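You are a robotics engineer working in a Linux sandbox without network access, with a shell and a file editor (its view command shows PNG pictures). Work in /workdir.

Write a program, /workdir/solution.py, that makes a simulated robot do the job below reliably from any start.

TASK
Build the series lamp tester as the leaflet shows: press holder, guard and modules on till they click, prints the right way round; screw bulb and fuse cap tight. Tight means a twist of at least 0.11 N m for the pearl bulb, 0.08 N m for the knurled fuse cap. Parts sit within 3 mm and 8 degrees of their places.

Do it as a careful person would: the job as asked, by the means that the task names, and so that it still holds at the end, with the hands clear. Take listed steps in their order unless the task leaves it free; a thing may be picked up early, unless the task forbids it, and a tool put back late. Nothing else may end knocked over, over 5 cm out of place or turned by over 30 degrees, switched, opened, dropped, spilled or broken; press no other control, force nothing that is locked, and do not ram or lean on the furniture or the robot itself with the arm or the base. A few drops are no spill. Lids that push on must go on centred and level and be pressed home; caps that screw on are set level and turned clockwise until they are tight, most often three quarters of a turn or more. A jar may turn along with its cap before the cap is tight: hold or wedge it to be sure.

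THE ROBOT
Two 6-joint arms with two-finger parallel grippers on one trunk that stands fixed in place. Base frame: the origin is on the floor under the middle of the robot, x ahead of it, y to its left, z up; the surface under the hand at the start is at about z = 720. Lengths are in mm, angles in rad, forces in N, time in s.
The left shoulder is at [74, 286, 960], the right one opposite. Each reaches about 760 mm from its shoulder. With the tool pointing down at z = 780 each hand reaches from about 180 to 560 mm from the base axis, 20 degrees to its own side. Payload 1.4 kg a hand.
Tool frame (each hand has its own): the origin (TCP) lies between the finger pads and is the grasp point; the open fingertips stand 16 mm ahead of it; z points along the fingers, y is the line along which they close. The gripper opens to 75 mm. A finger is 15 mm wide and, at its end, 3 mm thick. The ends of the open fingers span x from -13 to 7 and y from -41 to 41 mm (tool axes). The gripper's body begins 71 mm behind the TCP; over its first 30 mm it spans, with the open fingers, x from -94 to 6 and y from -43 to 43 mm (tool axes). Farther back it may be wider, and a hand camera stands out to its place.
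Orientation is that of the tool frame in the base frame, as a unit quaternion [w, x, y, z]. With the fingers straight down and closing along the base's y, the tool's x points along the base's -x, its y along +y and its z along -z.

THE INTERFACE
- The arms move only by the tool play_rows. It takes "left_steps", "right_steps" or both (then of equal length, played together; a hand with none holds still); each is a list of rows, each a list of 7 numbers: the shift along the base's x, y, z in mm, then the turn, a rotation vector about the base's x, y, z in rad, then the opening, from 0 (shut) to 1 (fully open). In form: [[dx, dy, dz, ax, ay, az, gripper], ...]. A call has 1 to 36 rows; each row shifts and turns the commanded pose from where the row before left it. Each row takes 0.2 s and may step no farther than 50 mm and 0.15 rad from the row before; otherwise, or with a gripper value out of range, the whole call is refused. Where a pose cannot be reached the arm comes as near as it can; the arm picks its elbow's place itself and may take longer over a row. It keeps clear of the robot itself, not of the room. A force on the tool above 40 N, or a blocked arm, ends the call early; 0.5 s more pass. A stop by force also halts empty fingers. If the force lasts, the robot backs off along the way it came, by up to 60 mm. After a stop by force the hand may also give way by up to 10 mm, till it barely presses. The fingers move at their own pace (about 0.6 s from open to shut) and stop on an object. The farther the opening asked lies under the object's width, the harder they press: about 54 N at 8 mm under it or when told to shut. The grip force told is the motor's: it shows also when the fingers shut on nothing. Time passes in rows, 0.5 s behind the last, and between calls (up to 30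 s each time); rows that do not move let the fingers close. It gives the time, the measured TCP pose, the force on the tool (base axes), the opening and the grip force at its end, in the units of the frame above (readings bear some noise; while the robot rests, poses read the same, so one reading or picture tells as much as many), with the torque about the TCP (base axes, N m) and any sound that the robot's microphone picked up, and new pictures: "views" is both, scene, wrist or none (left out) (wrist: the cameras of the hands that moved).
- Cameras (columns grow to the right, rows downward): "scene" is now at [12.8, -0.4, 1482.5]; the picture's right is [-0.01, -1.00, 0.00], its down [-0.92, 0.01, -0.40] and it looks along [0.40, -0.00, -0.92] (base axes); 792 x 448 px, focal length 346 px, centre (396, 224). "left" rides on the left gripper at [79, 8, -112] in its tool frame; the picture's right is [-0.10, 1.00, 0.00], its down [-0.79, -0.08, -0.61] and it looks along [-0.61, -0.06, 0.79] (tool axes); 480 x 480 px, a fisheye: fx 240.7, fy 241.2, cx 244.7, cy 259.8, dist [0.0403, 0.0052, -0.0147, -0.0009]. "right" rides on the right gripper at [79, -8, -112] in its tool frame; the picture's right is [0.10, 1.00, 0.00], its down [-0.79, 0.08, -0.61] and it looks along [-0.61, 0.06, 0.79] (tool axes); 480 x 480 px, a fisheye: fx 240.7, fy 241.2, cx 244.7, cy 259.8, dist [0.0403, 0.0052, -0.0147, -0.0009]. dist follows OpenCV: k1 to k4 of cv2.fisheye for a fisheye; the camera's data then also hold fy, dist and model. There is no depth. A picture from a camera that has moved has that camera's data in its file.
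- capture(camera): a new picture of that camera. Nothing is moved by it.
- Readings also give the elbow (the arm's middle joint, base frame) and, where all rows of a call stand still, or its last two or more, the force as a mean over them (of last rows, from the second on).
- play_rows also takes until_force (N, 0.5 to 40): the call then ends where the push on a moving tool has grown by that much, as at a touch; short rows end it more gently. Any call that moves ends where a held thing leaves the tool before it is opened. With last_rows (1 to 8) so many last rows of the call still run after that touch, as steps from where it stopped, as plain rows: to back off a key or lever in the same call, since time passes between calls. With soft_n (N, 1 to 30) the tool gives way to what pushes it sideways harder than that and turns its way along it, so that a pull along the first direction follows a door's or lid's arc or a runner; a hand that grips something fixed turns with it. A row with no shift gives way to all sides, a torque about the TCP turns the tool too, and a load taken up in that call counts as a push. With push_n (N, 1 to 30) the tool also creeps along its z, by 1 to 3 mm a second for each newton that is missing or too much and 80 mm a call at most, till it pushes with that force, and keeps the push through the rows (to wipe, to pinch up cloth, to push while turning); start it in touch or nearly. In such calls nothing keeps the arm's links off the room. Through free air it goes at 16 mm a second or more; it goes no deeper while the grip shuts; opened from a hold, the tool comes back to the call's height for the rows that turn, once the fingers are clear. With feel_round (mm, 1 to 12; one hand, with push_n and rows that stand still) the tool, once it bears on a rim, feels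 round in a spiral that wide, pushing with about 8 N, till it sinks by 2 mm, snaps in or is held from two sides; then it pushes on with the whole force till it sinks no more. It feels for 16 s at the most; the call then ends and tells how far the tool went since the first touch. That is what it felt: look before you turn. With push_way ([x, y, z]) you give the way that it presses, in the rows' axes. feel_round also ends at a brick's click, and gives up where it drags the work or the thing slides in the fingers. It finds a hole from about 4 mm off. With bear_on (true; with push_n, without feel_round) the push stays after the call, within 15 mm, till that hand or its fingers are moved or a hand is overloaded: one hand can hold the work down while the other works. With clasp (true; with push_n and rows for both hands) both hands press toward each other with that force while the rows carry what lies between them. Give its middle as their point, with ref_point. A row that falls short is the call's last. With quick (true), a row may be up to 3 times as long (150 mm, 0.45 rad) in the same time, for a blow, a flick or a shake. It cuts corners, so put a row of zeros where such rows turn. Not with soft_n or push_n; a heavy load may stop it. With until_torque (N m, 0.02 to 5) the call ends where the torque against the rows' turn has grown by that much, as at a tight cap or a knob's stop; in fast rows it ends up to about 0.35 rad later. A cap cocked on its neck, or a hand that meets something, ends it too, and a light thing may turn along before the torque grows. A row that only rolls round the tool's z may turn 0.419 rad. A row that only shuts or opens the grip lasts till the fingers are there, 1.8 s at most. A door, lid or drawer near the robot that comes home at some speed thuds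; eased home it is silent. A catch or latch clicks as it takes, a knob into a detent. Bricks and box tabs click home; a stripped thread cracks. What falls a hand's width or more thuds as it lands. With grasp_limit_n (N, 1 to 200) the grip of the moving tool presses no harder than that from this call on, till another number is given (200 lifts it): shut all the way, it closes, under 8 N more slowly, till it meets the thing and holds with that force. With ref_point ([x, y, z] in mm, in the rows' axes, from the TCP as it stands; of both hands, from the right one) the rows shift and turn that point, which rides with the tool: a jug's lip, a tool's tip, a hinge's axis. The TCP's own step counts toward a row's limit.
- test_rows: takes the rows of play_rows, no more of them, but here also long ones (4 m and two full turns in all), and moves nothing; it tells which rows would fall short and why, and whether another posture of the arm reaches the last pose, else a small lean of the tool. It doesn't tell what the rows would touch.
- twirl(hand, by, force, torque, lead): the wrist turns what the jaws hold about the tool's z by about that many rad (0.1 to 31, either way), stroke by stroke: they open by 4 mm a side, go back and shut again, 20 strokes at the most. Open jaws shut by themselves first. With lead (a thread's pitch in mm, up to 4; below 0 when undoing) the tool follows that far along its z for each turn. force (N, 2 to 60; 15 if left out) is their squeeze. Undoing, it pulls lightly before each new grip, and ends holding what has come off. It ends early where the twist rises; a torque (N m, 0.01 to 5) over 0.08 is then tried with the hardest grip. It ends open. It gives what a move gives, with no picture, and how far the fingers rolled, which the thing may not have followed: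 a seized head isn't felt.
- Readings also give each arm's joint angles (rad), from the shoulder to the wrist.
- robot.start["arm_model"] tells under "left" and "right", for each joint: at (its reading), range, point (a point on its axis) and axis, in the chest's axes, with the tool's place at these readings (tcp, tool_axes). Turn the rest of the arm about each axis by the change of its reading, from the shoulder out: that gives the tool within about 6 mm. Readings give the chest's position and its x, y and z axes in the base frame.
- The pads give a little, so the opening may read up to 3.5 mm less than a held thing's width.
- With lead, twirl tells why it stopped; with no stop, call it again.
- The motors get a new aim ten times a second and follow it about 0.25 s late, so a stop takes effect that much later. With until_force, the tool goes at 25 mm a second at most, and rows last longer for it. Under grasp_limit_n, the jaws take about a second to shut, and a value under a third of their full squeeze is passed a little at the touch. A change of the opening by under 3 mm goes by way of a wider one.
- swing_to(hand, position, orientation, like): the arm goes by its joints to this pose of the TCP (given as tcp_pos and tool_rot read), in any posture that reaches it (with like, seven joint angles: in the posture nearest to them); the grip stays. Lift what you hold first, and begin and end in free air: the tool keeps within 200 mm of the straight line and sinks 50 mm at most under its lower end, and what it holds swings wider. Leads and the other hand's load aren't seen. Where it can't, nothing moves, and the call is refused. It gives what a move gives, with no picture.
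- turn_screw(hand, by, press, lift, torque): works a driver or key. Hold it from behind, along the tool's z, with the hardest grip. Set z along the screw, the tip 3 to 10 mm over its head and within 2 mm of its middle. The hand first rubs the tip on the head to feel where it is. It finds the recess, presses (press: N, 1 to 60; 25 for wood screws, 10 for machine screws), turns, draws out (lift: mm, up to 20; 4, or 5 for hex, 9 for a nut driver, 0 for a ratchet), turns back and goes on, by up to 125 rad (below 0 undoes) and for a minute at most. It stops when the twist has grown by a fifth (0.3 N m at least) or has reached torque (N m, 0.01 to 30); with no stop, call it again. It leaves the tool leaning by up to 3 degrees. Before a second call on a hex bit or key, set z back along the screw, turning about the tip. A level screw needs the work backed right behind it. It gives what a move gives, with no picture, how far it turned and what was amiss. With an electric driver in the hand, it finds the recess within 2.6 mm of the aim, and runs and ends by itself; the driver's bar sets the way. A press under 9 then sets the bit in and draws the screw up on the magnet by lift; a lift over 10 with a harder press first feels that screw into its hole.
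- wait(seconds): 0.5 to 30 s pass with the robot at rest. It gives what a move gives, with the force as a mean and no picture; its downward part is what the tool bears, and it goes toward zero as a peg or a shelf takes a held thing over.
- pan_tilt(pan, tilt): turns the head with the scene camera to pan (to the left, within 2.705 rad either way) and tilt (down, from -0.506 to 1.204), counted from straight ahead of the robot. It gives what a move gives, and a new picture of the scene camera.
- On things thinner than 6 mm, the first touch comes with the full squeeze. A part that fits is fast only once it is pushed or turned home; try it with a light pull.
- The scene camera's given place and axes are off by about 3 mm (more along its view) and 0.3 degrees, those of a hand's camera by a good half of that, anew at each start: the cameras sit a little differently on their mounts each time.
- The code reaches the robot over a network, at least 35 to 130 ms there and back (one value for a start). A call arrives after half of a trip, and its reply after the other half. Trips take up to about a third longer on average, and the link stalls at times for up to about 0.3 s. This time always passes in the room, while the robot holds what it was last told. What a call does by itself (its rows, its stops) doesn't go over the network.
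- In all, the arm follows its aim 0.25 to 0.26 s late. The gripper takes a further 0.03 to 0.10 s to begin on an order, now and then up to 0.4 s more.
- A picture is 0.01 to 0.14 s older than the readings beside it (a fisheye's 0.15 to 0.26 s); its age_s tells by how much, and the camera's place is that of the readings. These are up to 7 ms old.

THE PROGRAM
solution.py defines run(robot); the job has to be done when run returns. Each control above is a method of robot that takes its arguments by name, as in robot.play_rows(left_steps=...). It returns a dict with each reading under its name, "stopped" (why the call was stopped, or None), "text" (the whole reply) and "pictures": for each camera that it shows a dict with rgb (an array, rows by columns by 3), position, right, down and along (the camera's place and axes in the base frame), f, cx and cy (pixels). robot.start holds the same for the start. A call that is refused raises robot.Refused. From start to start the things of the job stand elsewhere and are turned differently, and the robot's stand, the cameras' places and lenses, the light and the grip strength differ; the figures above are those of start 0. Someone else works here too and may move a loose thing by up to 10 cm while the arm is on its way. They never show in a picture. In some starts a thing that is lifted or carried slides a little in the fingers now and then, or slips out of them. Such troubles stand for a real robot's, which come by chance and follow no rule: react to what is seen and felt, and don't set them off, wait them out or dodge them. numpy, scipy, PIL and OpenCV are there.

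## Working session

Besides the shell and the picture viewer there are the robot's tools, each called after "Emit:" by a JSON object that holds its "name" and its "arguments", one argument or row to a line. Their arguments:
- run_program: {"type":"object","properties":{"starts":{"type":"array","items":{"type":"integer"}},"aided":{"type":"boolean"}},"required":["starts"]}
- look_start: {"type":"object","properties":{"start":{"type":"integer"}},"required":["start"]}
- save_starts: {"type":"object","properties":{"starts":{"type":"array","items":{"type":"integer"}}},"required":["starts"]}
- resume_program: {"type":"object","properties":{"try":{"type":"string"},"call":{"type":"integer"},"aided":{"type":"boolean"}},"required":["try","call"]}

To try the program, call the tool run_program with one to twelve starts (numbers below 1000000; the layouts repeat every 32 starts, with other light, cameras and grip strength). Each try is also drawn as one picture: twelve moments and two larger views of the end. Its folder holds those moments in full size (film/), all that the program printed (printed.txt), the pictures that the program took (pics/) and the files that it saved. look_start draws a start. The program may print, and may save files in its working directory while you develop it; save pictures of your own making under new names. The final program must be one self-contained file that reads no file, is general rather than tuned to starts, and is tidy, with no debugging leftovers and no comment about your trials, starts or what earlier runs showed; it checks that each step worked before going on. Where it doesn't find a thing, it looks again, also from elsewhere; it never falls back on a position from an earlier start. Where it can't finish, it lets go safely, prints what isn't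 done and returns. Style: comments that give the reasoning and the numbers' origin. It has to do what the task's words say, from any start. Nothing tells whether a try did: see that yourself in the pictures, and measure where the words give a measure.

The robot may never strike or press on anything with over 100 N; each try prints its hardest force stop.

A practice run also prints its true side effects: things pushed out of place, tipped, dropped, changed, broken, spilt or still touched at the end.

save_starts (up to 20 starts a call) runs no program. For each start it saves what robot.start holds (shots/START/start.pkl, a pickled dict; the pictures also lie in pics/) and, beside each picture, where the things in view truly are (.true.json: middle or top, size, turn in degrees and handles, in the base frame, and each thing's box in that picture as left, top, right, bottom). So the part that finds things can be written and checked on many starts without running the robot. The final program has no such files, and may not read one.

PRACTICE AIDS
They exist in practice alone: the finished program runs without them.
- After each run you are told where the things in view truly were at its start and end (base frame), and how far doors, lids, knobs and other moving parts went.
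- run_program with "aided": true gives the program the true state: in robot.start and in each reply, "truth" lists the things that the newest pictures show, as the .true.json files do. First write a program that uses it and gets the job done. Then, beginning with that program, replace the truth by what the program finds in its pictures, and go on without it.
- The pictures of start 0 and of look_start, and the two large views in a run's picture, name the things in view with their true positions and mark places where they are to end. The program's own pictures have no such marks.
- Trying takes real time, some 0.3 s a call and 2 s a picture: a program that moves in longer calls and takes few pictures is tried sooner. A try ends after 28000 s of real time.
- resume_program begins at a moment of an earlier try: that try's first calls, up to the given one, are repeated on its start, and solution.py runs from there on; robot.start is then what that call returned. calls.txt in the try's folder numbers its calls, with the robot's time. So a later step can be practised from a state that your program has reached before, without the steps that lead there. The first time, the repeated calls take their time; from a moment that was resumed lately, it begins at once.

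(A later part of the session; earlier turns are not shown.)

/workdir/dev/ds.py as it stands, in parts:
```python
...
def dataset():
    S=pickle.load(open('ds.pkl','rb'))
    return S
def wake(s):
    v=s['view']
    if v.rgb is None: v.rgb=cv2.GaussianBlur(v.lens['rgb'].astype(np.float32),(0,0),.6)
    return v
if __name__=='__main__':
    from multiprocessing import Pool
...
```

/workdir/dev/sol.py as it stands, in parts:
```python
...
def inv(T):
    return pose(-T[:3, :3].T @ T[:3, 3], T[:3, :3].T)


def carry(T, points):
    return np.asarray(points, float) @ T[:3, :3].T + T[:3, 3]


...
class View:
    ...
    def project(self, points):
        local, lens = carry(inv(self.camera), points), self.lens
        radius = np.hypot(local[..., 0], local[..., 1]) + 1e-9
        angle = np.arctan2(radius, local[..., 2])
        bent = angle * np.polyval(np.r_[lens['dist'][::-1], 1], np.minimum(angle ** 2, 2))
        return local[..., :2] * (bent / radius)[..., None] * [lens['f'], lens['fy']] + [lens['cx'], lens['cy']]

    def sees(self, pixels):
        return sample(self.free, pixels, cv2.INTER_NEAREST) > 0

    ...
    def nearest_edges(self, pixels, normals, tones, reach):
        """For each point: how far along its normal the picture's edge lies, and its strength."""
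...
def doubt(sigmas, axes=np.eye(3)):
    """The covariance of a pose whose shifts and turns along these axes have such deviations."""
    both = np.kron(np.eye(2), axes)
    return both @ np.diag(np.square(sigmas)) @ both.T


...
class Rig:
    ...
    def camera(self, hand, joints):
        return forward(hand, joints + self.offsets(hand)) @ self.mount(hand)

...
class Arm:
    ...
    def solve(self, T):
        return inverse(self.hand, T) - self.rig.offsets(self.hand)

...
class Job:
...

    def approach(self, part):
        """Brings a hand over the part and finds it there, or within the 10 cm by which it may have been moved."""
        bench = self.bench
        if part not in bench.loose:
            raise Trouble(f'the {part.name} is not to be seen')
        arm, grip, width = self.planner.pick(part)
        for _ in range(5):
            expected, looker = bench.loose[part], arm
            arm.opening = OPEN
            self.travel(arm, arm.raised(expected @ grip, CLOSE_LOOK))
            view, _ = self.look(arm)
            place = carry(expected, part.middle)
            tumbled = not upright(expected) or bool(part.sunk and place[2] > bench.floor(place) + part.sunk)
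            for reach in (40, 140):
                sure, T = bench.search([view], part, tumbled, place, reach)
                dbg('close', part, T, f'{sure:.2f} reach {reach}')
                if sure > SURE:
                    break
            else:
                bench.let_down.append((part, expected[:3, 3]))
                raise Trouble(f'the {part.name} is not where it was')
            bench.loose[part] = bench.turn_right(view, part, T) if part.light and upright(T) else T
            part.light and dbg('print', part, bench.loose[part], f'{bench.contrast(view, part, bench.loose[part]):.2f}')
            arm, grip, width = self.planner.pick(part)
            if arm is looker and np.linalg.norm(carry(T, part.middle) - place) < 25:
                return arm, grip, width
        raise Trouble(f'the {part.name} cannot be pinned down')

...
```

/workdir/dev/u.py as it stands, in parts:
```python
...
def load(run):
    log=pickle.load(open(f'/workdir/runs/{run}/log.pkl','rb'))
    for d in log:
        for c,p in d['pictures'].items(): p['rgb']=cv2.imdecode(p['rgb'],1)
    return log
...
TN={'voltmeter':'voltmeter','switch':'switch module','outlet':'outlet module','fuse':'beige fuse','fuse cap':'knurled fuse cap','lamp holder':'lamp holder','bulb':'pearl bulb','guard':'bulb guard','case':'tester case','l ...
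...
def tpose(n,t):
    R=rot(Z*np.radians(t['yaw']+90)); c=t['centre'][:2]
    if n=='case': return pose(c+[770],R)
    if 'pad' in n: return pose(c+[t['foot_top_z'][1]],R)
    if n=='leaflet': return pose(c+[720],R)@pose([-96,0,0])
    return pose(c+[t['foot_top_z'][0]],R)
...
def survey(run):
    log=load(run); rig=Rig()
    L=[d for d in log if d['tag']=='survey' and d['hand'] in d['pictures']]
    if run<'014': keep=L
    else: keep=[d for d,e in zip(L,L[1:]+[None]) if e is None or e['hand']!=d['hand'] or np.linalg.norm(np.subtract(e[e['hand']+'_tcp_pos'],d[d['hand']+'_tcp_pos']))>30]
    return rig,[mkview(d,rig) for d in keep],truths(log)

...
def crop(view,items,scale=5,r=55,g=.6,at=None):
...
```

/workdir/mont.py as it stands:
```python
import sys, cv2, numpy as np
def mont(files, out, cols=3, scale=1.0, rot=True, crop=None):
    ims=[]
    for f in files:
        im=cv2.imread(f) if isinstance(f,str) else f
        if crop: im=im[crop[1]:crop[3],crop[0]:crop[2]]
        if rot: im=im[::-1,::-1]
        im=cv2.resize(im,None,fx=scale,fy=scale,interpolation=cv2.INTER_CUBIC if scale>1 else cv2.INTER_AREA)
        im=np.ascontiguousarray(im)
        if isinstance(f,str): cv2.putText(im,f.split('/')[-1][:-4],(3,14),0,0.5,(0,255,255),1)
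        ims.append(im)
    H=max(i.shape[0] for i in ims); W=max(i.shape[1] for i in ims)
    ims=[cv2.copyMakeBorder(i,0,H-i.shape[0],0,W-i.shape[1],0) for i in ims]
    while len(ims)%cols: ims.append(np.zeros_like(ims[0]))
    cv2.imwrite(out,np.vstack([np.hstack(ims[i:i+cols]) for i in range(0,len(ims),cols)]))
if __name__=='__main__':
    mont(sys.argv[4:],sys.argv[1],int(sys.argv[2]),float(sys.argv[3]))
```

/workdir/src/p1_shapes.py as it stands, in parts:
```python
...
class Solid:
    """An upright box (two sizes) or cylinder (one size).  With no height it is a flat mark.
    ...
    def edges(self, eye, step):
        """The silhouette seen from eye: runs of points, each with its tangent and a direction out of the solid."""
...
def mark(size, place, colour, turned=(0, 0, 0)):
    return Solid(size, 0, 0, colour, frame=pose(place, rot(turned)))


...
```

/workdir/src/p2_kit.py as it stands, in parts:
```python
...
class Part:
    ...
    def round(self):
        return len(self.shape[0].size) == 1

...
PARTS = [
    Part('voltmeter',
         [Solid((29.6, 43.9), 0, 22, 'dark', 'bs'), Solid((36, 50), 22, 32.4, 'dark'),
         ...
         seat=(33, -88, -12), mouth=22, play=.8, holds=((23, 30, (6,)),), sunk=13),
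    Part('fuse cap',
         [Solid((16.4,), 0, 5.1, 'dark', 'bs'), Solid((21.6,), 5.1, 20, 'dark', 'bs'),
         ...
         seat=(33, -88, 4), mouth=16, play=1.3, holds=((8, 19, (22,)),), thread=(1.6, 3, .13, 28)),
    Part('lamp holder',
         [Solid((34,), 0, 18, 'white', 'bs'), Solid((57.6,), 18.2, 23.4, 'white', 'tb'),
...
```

View /workdir/v/a.png

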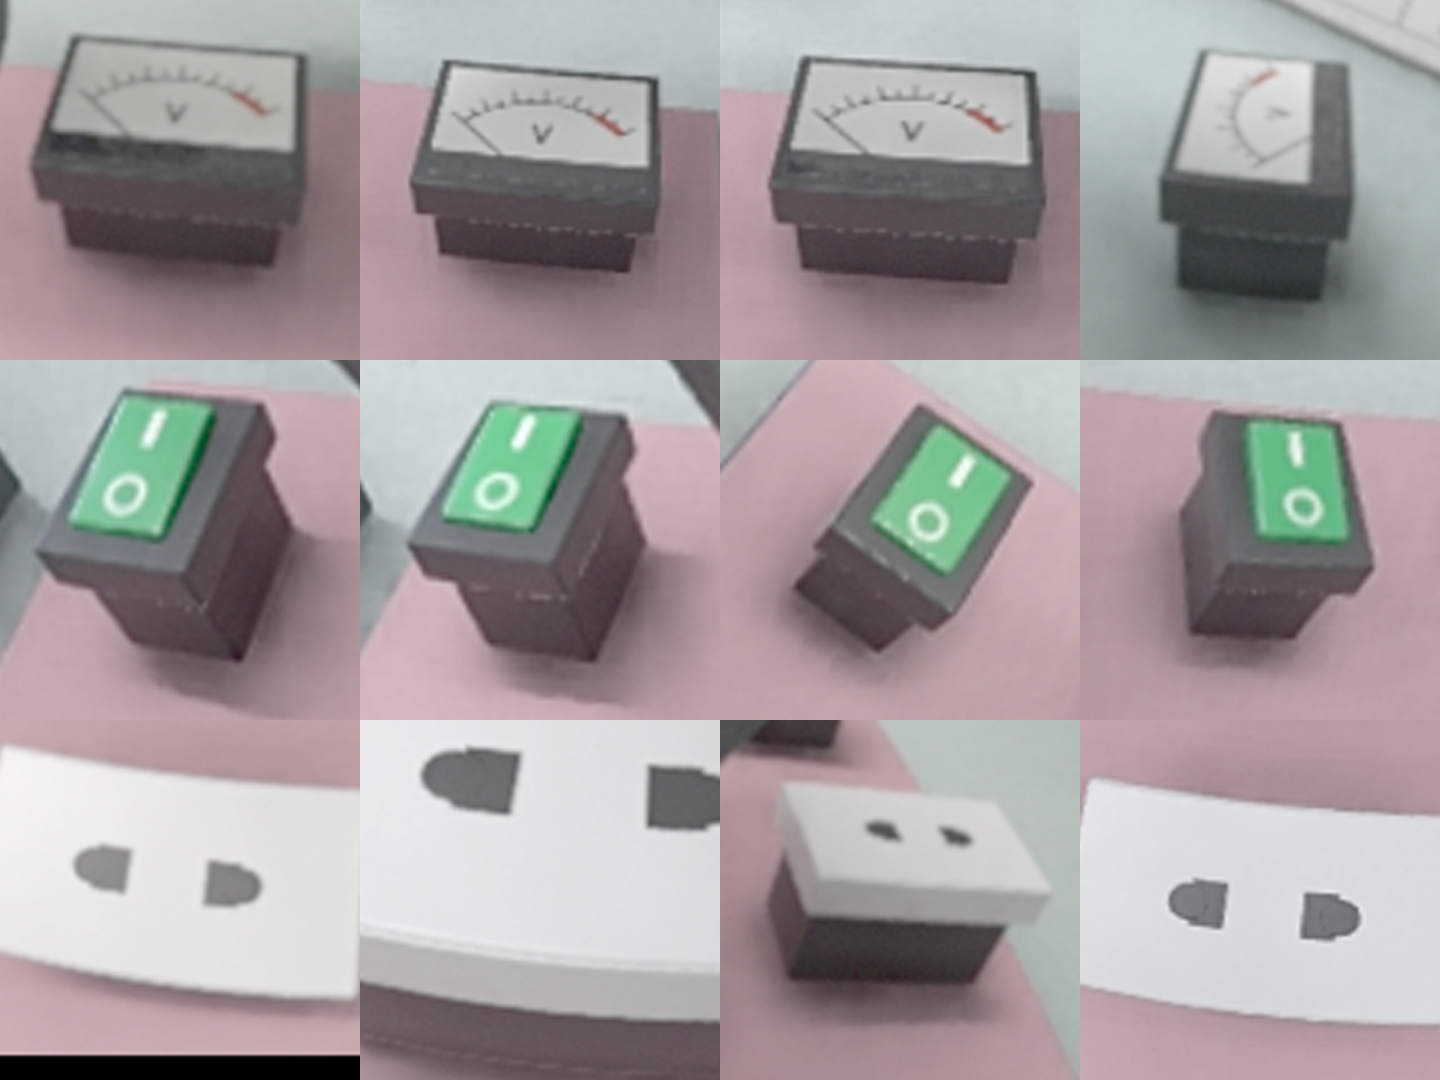

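```bash
cd /workdir/dev && cat > bun.py <<'E'
"bundle fit of part models"
from ds import *
from scipy.spatial import cKDTree
cv2.setNumThreads(1)
M={
'voltmeter':(lambda p:[Solid((p['bx'],p['by']),p['b0'],22,'dark','bs'),Solid((p['fx'],p['fy']),p['f0'],p['f1'],'dark',bevel=abs(p['bev'])),mark((p['px'],p['py']),(p['ox'],0,p['pz']),'print')],
   dict(bx=(30,.3),by=(44,.3),b0=(0,.2),fx=(36,.4),fy=(50,.4),f0=(22,.3),f1=(33,1),bev=(.6,.5),px=(25,2),py=(45.6,2),ox=(1.9,2),pz=(33.5,1))),
'switch':(lambda p:[Solid((p['bx'],p['by']),p['b0'],22,'dark','bs'),Solid((p['fx'],p['fy']),p['f0'],p['f1'],'dark',bevel=abs(p['bev'])),mark((p['px'],p['py']),(p['ox'],0,p['pz']),'green',(0,p['t']/100,0))],
   dict(bx=(27,.3),by=(21,.3),b0=(0,.2),fx=(32,.4),fy=(26,.4),f0=(22,.3),f1=(30.4,1),bev=(.6,.5),px=(21.7,2),py=(16.3,2),ox=(0,1),pz=(33,1),t=(-10,15))),
'outlet':(lambda p:[Solid((p['bx'],p['by']),p['b0'],22,'dark','bs'),Solid((p['fx'],p['fy']),p['f0'],p['f1'],'white',bevel=abs(p['bev']))]+[mark((p['px'],p['py']),(0,s*p['oy'],p['pz']),'dark') for s in(-1,1)],
   dict(bx=(23,.3),by=(44,.3),b0=(0,.2),fx=(29,.4),fy=(50,.4),f0=(22,.3),f1=(30.4,1),bev=(.6,.5),px=(6.3,2),py=(7.1,2),oy=(8.3,1),pz=(30.6,1))),
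'fuse':(lambda p:[Solid((p['d'],),p['b0'],p['h'],'beige')],dict(d=(6,.4),b0=(0,.1),h=(32,.7))),
'fuse cap':(lambda p:[Solid((p['bd'],),p['b0'],p['f0'],'dark','bs'),Solid((p['d'],),p['f0'],p['h'],'dark',bevel=abs(p['bev']))],dict(bd=(16.4,1),b0=(0,.2),f0=(5.1,1),d=(21.8,.5),h=(21.7,.5),bev=(1.5,1))),
'lamp holder':(lambda p:[Solid((p['bd'],),p['b0'],18,'white','bs'),Solid((p['fd'],),p['f0'],p['f1'],'white',bevel=abs(p['fb'])),Solid((p['md'],),23.4,p['m1'],'white','ts',bevel=abs(p['mb'])),Solid((p['td'],),28,p['t1'],'white','ts',bevel=abs(p['tb'])),mark((p['kd'],),(0,0,p['kz']),'brass')],
   dict(bd=(34,.3),b0=(0,.2),fd=(58,.5),f0=(18,.3),f1=(24,1),fb=(1,1),md=(49,2),m1=(31,2),mb=(1,1),td=(40,.5),t1=(58,.4),tb=(1,1),kd=(27.7,1),kz=(58,1))),
'bulb':(lambda p:[Solid((p['bd'],),p['b0'],p['b1'],'metal','bs'),Solid((10,),0,1.7,'metal',''),Solid((33,),27,40,'white',''),Solid((p['d'],),p['c']-p['d']/2,p['c']+p['d']/2,'white','ball')],
   dict(bd=(26.5,1),b0=(1.7,2),b1=(20,.1),d=(44,.4),c=(52,.5))),
'guard':(lambda p:[Solid((p['d0'],),p['b0'],p['b1'],'red','bs'),Solid((p['d1'],),p['m0'],p['m1'],'red','bs'),Solid((p['d2'],),p['t0'],p['t1'],'red'),mark((p['kd'],),(0,0,p['kz']),'red')],
   dict(d0=(54.4,.4),b0=(0,.2),b1=(10,.1),d1=(54.4,.4),m0=(42.9,2),m1=(51,.1),d2=(54.4,.4),t0=(75.8,2),t1=(88.7,2),kd=(15.7,1),kz=(101,.5)))}
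def offs(v,shape,T,sc,meas,nor):
    _,px,n,_=v.edges(shape,T,(),1.2)
    d,i=cKDTree(np.c_[px,8*n]).query(np.c_[meas,8*nor])
    return np.sum((meas-px[i])*n[i],1),d
def one(a):
    name,p,k,T,reach=a; s=SS[k]; v=wake(s); f,pri=M[name]; shape=f(p)
    sg=[.6,.6,.6,.004,.004,.015] if s['exact'] else [3,3,2,.01,.01,.03]
    if s['tag'] not in('survey','approach','stand','fetch') : sg=np.maximum(sg,[0,0,0,.012,.012,0])
    cov=doubt(sg)
    F=fit(v,shape,s['T'],doubt(np.maximum(sg,[2,2,2,0,0,0])),(6,4,3) ,T,s['scenery'],2) if reach>2 else Fit(T)
    F=fit(v,shape,s['T'],cov,(3,2,2),F.pose,s['scenery'],2); T=F.pose
    if F.score<.45 or F.count<20: return T,F.score,None
    found=v.edges(shape,T,s['scenery'],2); pts,px,n,col=(x[v.sees(found[1])] for x in found)
    o,st=v.nearest_edges(px,n,np.array([TONES.get(c,(0,0,0)) for c in col]),reach)
    meas=px+n*o[:,None]; r0,d0=offs(v,shape,T,s['scenery'],px,n)
    Jp=[]
    for key in pri:
        r,d=offs(v,f({**p,key:p[key]+.1}),T,s['scenery'],px,n); Jp.append(np.where(abs(r-r0)<.6,-(r-r0)/.1,0))
    slope=np.stack([np.sum((v.project(pts+.1*ax)-px)*n,1)/.1 for ax in(X,Y,Z)],1)
    J=np.c_[np.array(Jp).T,slope,np.cross(pts-T[:3,3],slope),(col=='print')*1.-(col=='dark')]
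    w=np.clip(st/10,0,1)*(st>2)/(1+(o/(reach*.35))**2)**2/.7**2*min(1,100/len(o))
    H=J.T@(J*w[:,None]); g=J.T@(w*o); m=len(pri); P=np.zeros((7,7)); P[:6,:6]=np.linalg.inv(cov); P[6,6]=.3**-2
    H[m:,m:]+=P; g[m:]-=P@np.r_[gap(T,s['T']),0]
    K=H[:m,m:]@np.linalg.inv(H[m:,m:])
    return T,F.score,(H[:m,:m]-K@H[m:,:m],g[:m]-K@g[m:])
if __name__=='__main__':
    from multiprocessing import Pool
    SS=dataset(); pool=Pool(2)
    for name in sys.argv[1:]:
        f,pri=M[name]; p={k:v[0] for k,v in pri.items()}; ks=[k for k,s in enumerate(SS) if s['part']==name]; Ts=[SS[k]['T'] for k in ks]
        for reach in(4,3,3,2,2,2):
            R=pool.map(one,[(name,p,k,T,reach) for k,T in zip(ks,Ts)]); Ts=[r[0] for r in R]; G=[r[2] for r in R if r[2]]
            P=np.diag([v[1]**-2 for v in pri.values()]); H=sum(g[0] for g in G)+P; g=sum(g[1] for g in G)-P@[p[k]-pri[k][0] for k in pri]
            st=np.linalg.solve(H,g); p={k:p[k]+d for k,d in zip(pri,st)}
            print(name,len(G),len(ks),'score',np.median([r[1] for r in R]).round(3),'step',abs(st).max().round(2),flush=True)
        print({k:f'{p[k]:.2f}±{s:.2f}' for k,s in zip(pri,np.sqrt(np.diag(np.linalg.inv(H))))})
        pickle.dump((p,ks,Ts,[r[1] for r in R]),open(f'bun_{name}.pkl','wb'))
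E
export OPENBLAS_NUM_THREADS=1; time timeout 560 python3 bun.py voltmeter switch outlet fuse 'fuse cap' 'lamp holder' bulb guard
```

```text
voltmeter 38 38 score 0.858 step 1.12
voltmeter 38 38 score 0.887 step 0.09
voltmeter 38 38 score 0.889 step 0.05
voltmeter 38 38 score 0.89 step 0.04
voltmeter 38 38 score 0.888 step 0.02
voltmeter 38 38 score 0.888 step 0.02
{'bx': '29.11±0.14', 'by': '43.65±0.09', 'b0': '0.89±0.13', 'fx': '35.72±0.17', 'fy': '49.77±0.11', 'f0': '22.09±0.16', 'f1': '33.75±0.16', 'bev': '0.76±0.27', 'px': '23.95±0.12', 'py': '44.47±0.11', 'ox': '3.01±0.08', 'pz': '33.37±0.13'}
switch 48 48 score 0.868 step 0.99
switch 48 48 score 0.88 step 0.43
switch 48 48 score 0.876 step 0.05
switch 48 48 score 0.877 step 0.04
switch 48 48 score 0.871 step 0.1
switch 48 48 score 0.871 step 0.02
{'bx': '26.23±0.10', 'by': '20.50±0.08', 'b0': '1.05±0.10', 'fx': '31.83±0.11', 'fy': '25.74±0.07', 'f0': '21.78±0.12', 'f1': '30.66±0.10', 'bev': '0.87±0.09', 'px': '21.89±0.12', 'py': '15.93±0.05', 'ox': '-0.41±0.07', 'pz': '32.91±0.11', 't': '-10.40±0.76'}
outlet 37 38 score 0.976 step 0.91
outlet 38 38 score 0.977 step 0.11
outlet 38 38 score 0.977 step 0.01
outlet 38 38 score 0.98 step 0.05
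outlet 38 38 score 0.977 step 0.02
outlet 38 38 score 0.977 step 0.01
{'bx': '22.36±0.10', 'by': '43.53±0.09', 'b0': '0.96±0.14', 'fx': '28.80±0.06', 'fy': '49.83±0.08', 'f0': '21.22±0.16', 'f1': '30.17±0.16', 'bev': '0.53±0.20', 'px': '6.12±0.08', 'py': '6.95±0.07', 'oy': '8.32±0.03', 'pz': '30.32±0.13'}
fuse 37 49 score 0.833 step 0.05
fuse 37 49 score 0.833 step 0.08
fuse 37 49 score 0.833 step 0.01
fuse 37 49 score 0.833 step 0.04
fuse 37 49 score 0.838 step 0.02
fuse 37 49 score 0.846 step 0.01
{'d': '6.02±0.04', 'b0': '0.00±0.10', 'h': '32.07±0.22'}
fuse cap 27 27 score 0.889 step 2.0
fuse cap 27 27 score 0.889 step 0.33
fuse cap 27 27 score 0.886 step 0.34
fuse cap 27 27 score 0.886 step 0.07
fuse cap 27 27 score 0.88 step 0.07
fuse cap 27 27 score 0.886 step 0.16
{'bd': '17.17±0.14', 'b0': '0.15±0.13', 'f0': '2.18±0.19', 'd': '21.75±0.08', 'h': '21.56±0.16', 'bev': '3.13±0.11'}
lamp holder 25 27 score 0.727 step 1.55
lamp holder 27 27 score 0.802 step 1.55
lamp holder 26 27 score 0.793 step 1.2
lamp holder 27 27 score 0.814 step 0.2
lamp holder 26 27 score 0.821 step 0.19
lamp holder 27 27 score 0.81 step 0.16
{'bd': '34.03±0.19', 'b0': '0.06±0.13', 'fd': '57.60±0.10', 'f0': '18.14±0.20', 'f1': '24.70±0.33', 'fb': '1.36±0.24', 'md': '48.82±0.12', 'm1': '31.59±0.69', 'mb': '0.99±0.78', 'td': '39.53±0.08', 't1': '58.20±0.26', 'tb': '1.64±0.39', 'kd': '27.87±0.11', 'kz': '56.93±0.27'}
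bulb 34 35 score 0.745 step 0.76
bulb 34 35 score 0.765 step 0.18
bulb 34 35 score 0.765 step 0.23
bulb 35 35 score 0.765 step 0.28
bulb 35 35 score 0.763 step 0.17
bulb 35 35 score 0.763 step 0.09
{'bd': '26.23±0.11', 'b0': '3.41±0.27', 'b1': '20.00±0.10', 'd': '44.66±0.06', 'c': '52.60±0.20'}
guard 11 11 score 0.844 step 0.96
guard 11 11 score 0.843 step 0.22
guard 11 11 score 0.839 step 0.01
guard 11 11 score 0.839 step 0.1
guard 11 11 score 0.838 step 0.06
guard 11 11 score 0.847 step 0.04
{'d0': '54.34±0.22', 'b0': '0.24±0.19', 'b1': '10.00±0.10', 'd1': '54.77±0.19', 'm0': '42.23±0.27', 'm1': '51.00±0.10', 'd2': '54.55±0.17', 't0': '74.68±0.27', 't1': '88.15±0.20', 'kd': '15.82±0.17', 'kz': '100.12±0.20'}
real	1m42.760s
user	3m3.287s
sys	0m7.976s
```

```bash
cd /workdir/dev && cat > t.py <<'E'
from bun import *
S=dataset(); ims=[]
for name in sys.argv[1:]:
    p,ks,Ts,sc=pickle.load(open(f'bun_{name}.pkl','rb')); shape=M[name][0](p)
    o=sorted(range(len(ks)),key=lambda i:np.linalg.norm(Ts[i][:3,3]-S[ks[i]]['view'].camera[:3,3]))
    o=[i for i in o if np.linalg.norm(Ts[i][:3,3]-S[ks[i]]['view'].camera[:3,3])>120]
    for i in (o[0],o[len(o)//4],o[len(o)//2],o[-1]):
        s=S[ks[i]]; v=wake(s); r={'switch':45,'fuse':36,'fuse cap':30,'guard':90,'bulb':72,'lamp holder':72}.get(name,60)
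        im=crop(v,[(shape,Ts[i])],int(180/r+.5),r,.5,carry(Ts[i],PN[name].middle)); im=cv2.resize(im,(360,360))[::-1,::-1].copy()
        cv2.putText(im,f'{sc[i]:.2f}',(5,20),0,.6,(0,0,255),2); ims.append(im[::-1,::-1])
mont(ims,'/workdir/v/a.png',4,1)
E
export OPENBLAS_NUM_THREADS=1; timeout 300 python3 t.py 'fuse cap' fuse 'lamp holder' bulb
```

```text
(no output)
```

View /workdir/v/a.png

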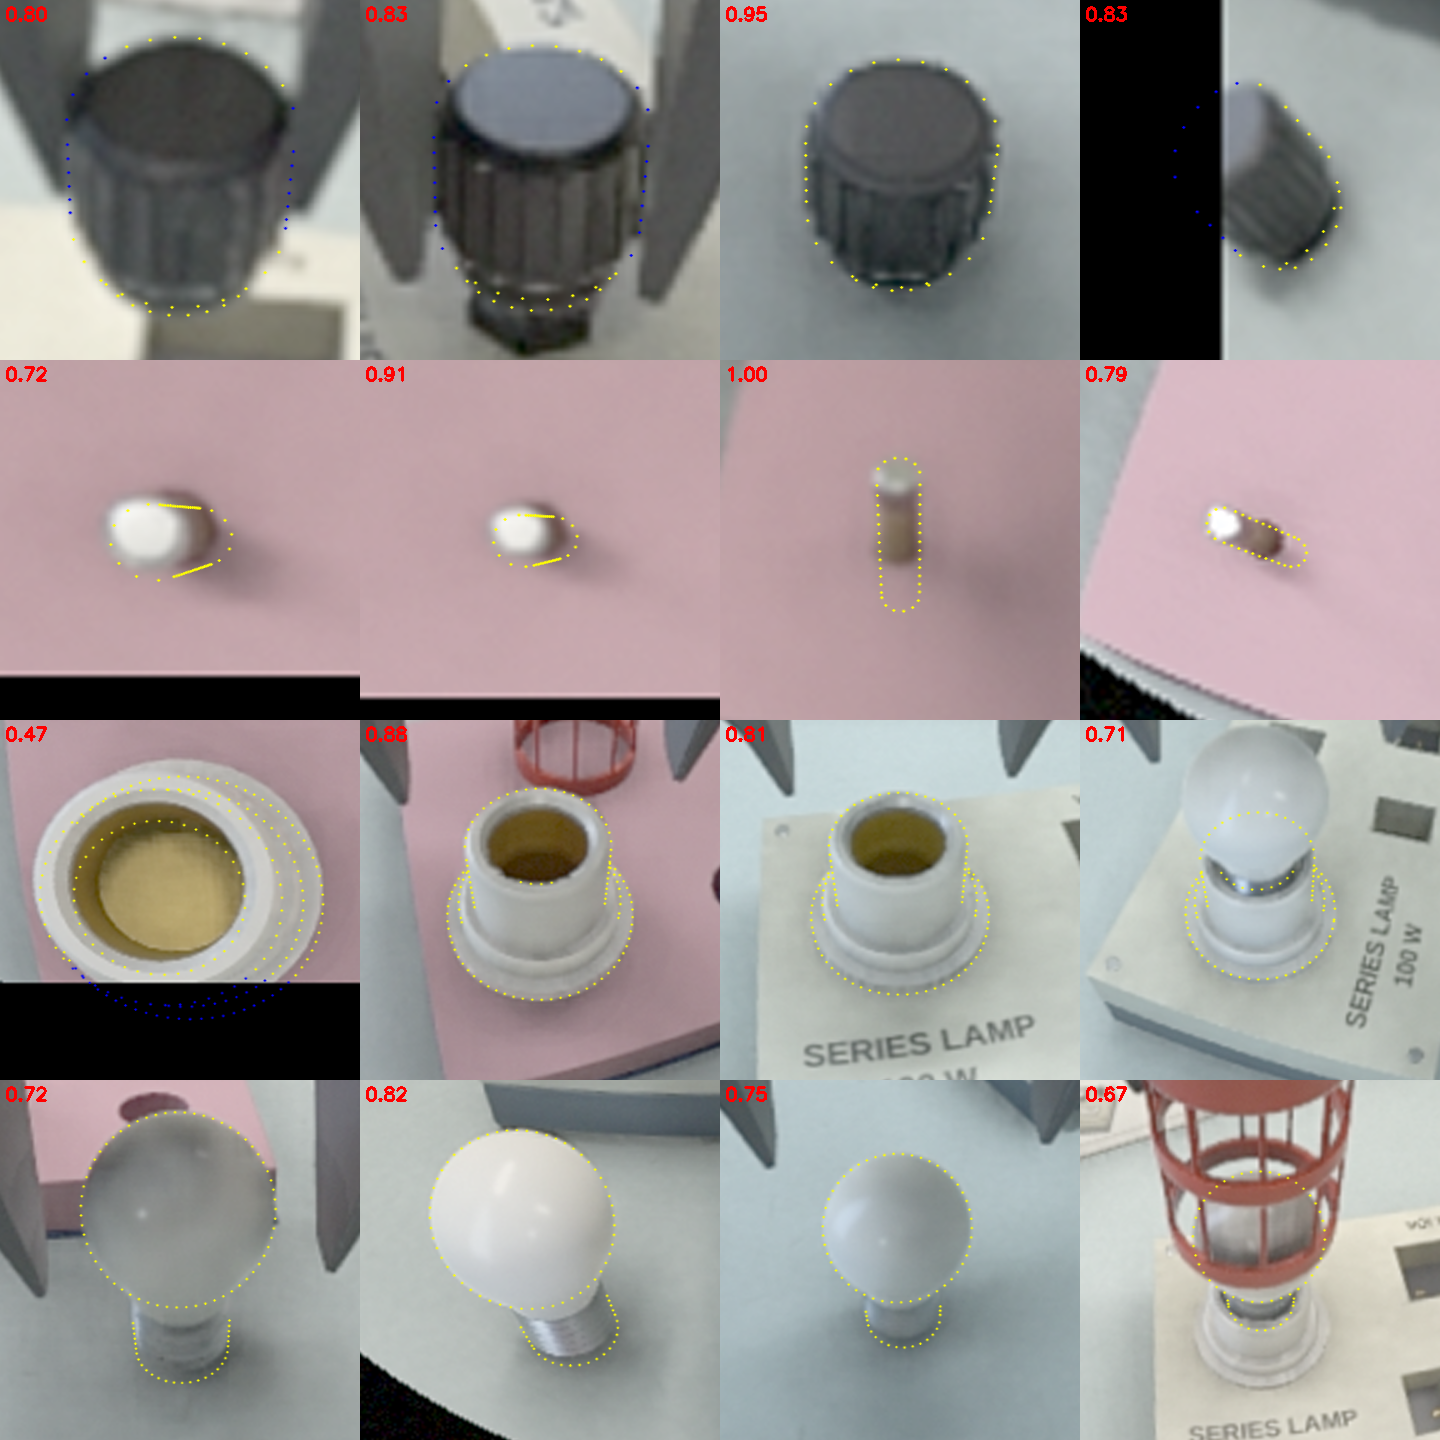

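```bash
cd /workdir/dev && cat > t.py <<'E'
from u import *
import json,collections
O=collections.defaultdict(collections.Counter)
for k in range(32):
    T={}
    for f in glob.glob(f'/workdir/shots/{k}/pics/*.true.json'):
        d=json.load(open(f))
        for t in (d['things'] if isinstance(d,dict) else d): T[t['name']]=t
    for n,t in T.items():
        if n in TN.values(): O[n][(tuple(t['foot_top_z']),t['tilt'])]+=1
for n,v in O.items(): print(n,dict(v))
E
timeout 300 python3 t.py
```

```text
voltmeter {((720.0, 754.0), 0): 15, ((736.0, 770.0), 0): 17}
switch module {((736.0, 771.0), 0): 31}
outlet module {((736.0, 767.0), 0): 28, ((720.0, 751.0), 0): 4}
knurled fuse cap {((720.0, 741.0), 0): 30, ((736.0, 757.0), 0): 1}
lamp holder {((744.0, 802.0), 0): 32}
pearl bulb {((720.0, 794.0), 0): 32}
bulb guard {((744.0, 845.0), 0): 32}
tester case {((720.0, 780.0), 0): 29}
beige fuse {((723.0, 755.0), 0): 22}
lamp parts pad {((720.0, 744.0), 0): 30}
module pad {((720.0, 736.0), 0): 28}
lamp tester leaflet {((720.0, 985.0), 0): 3}
```

```bash
cd /workdir/dev && cat > t.py <<'E'
from u import *
import json,collections
for k in range(0,32,2):
    T={}
    for f in glob.glob(f'/workdir/shots/{k}/pics/*.true.json'):
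        d=json.load(open(f))
        for t in (d['things'] if isinstance(d,dict) else d): T[t['name']]=t
    if TN['left pad'] not in T: continue
    P=tpose('left pad',T[TN['left pad']])
    print(k,{n:carry(inv(P),tpose(n,T[TN[n]])[:3,3]).round(0).tolist() for n in('bulb','guard','lamp holder') if TN[n] in T})
ims=[]
for r in('014_start3','014_start4'):
    rig,V,tr=survey(r); ims+=[np.ascontiguousarray(v.lens['rgb'][...,::-1]) for v in V[:3]]
mont(ims,'/workdir/v/a.png',3,1)
E
timeout 300 python3 t.py
```

```text
2 {'bulb': [-122.0, -134.0, -24.0], 'guard': [45.0, -0.0, 0.0], 'lamp holder': [-45.0, 40.0, 0.0]}
4 {'bulb': [-162.0, -37.0, -24.0], 'guard': [45.0, -1.0, 0.0], 'lamp holder': [-45.0, 40.0, 0.0]}
6 {'bulb': [-98.0, -132.0, -24.0], 'guard': [45.0, 0.0, 0.0], 'lamp holder': [-45.0, 41.0, 0.0]}
8 {'bulb': [282.0, -19.0, -24.0], 'guard': [45.0, -0.0, 0.0], 'lamp holder': [-44.0, 40.0, 0.0]}
10 {'bulb': [-148.0, 12.0, -24.0], 'guard': [45.0, -0.0, 0.0], 'lamp holder': [-45.0, 40.0, 0.0]}
12 {'bulb': [-144.0, -45.0, -24.0], 'guard': [45.0, 1.0, 0.0], 'lamp holder': [-45.0, 39.0, 0.0]}
14 {'bulb': [-13.0, -187.0, -24.0], 'guard': [45.0, 0.0, 0.0], 'lamp holder': [-45.0, 40.0, 0.0]}
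16 {'bulb': [191.0, -198.0, -24.0], 'guard': [45.0, 0.0, 0.0], 'lamp holder': [-45.0, 40.0, 0.0]}
18 {'bulb': [25.0, -149.0, -24.0], 'guard': [45.0, -1.0, 0.0], 'lamp holder': [-45.0, 40.0, 0.0]}
20 {'bulb': [61.0, -236.0, -24.0], 'guard': [45.0, 0.0, 0.0], 'lamp holder': [-45.0, 40.0, 0.0]}
22 {'bulb': [48.0, -191.0, -24.0], 'guard': [45.0, -1.0, 0.0], 'lamp holder': [-45.0, 40.0, 0.0]}
24 {'bulb': [-205.0, -149.0, -24.0], 'guard': [45.0, 0.0, 0.0], 'lamp holder': [-45.0, 40.0, 0.0]}
26 {'bulb': [-54.0, -352.0, -24.0], 'guard': [45.0, -0.0, 0.0], 'lamp holder': [-45.0, 40.0, 0.0]}
30 {'bulb': [132.0, -176.0, -24.0], 'guard': [45.0, -1.0, 0.0], 'lamp holder': [-45.0, 40.0, 0.0]}
```

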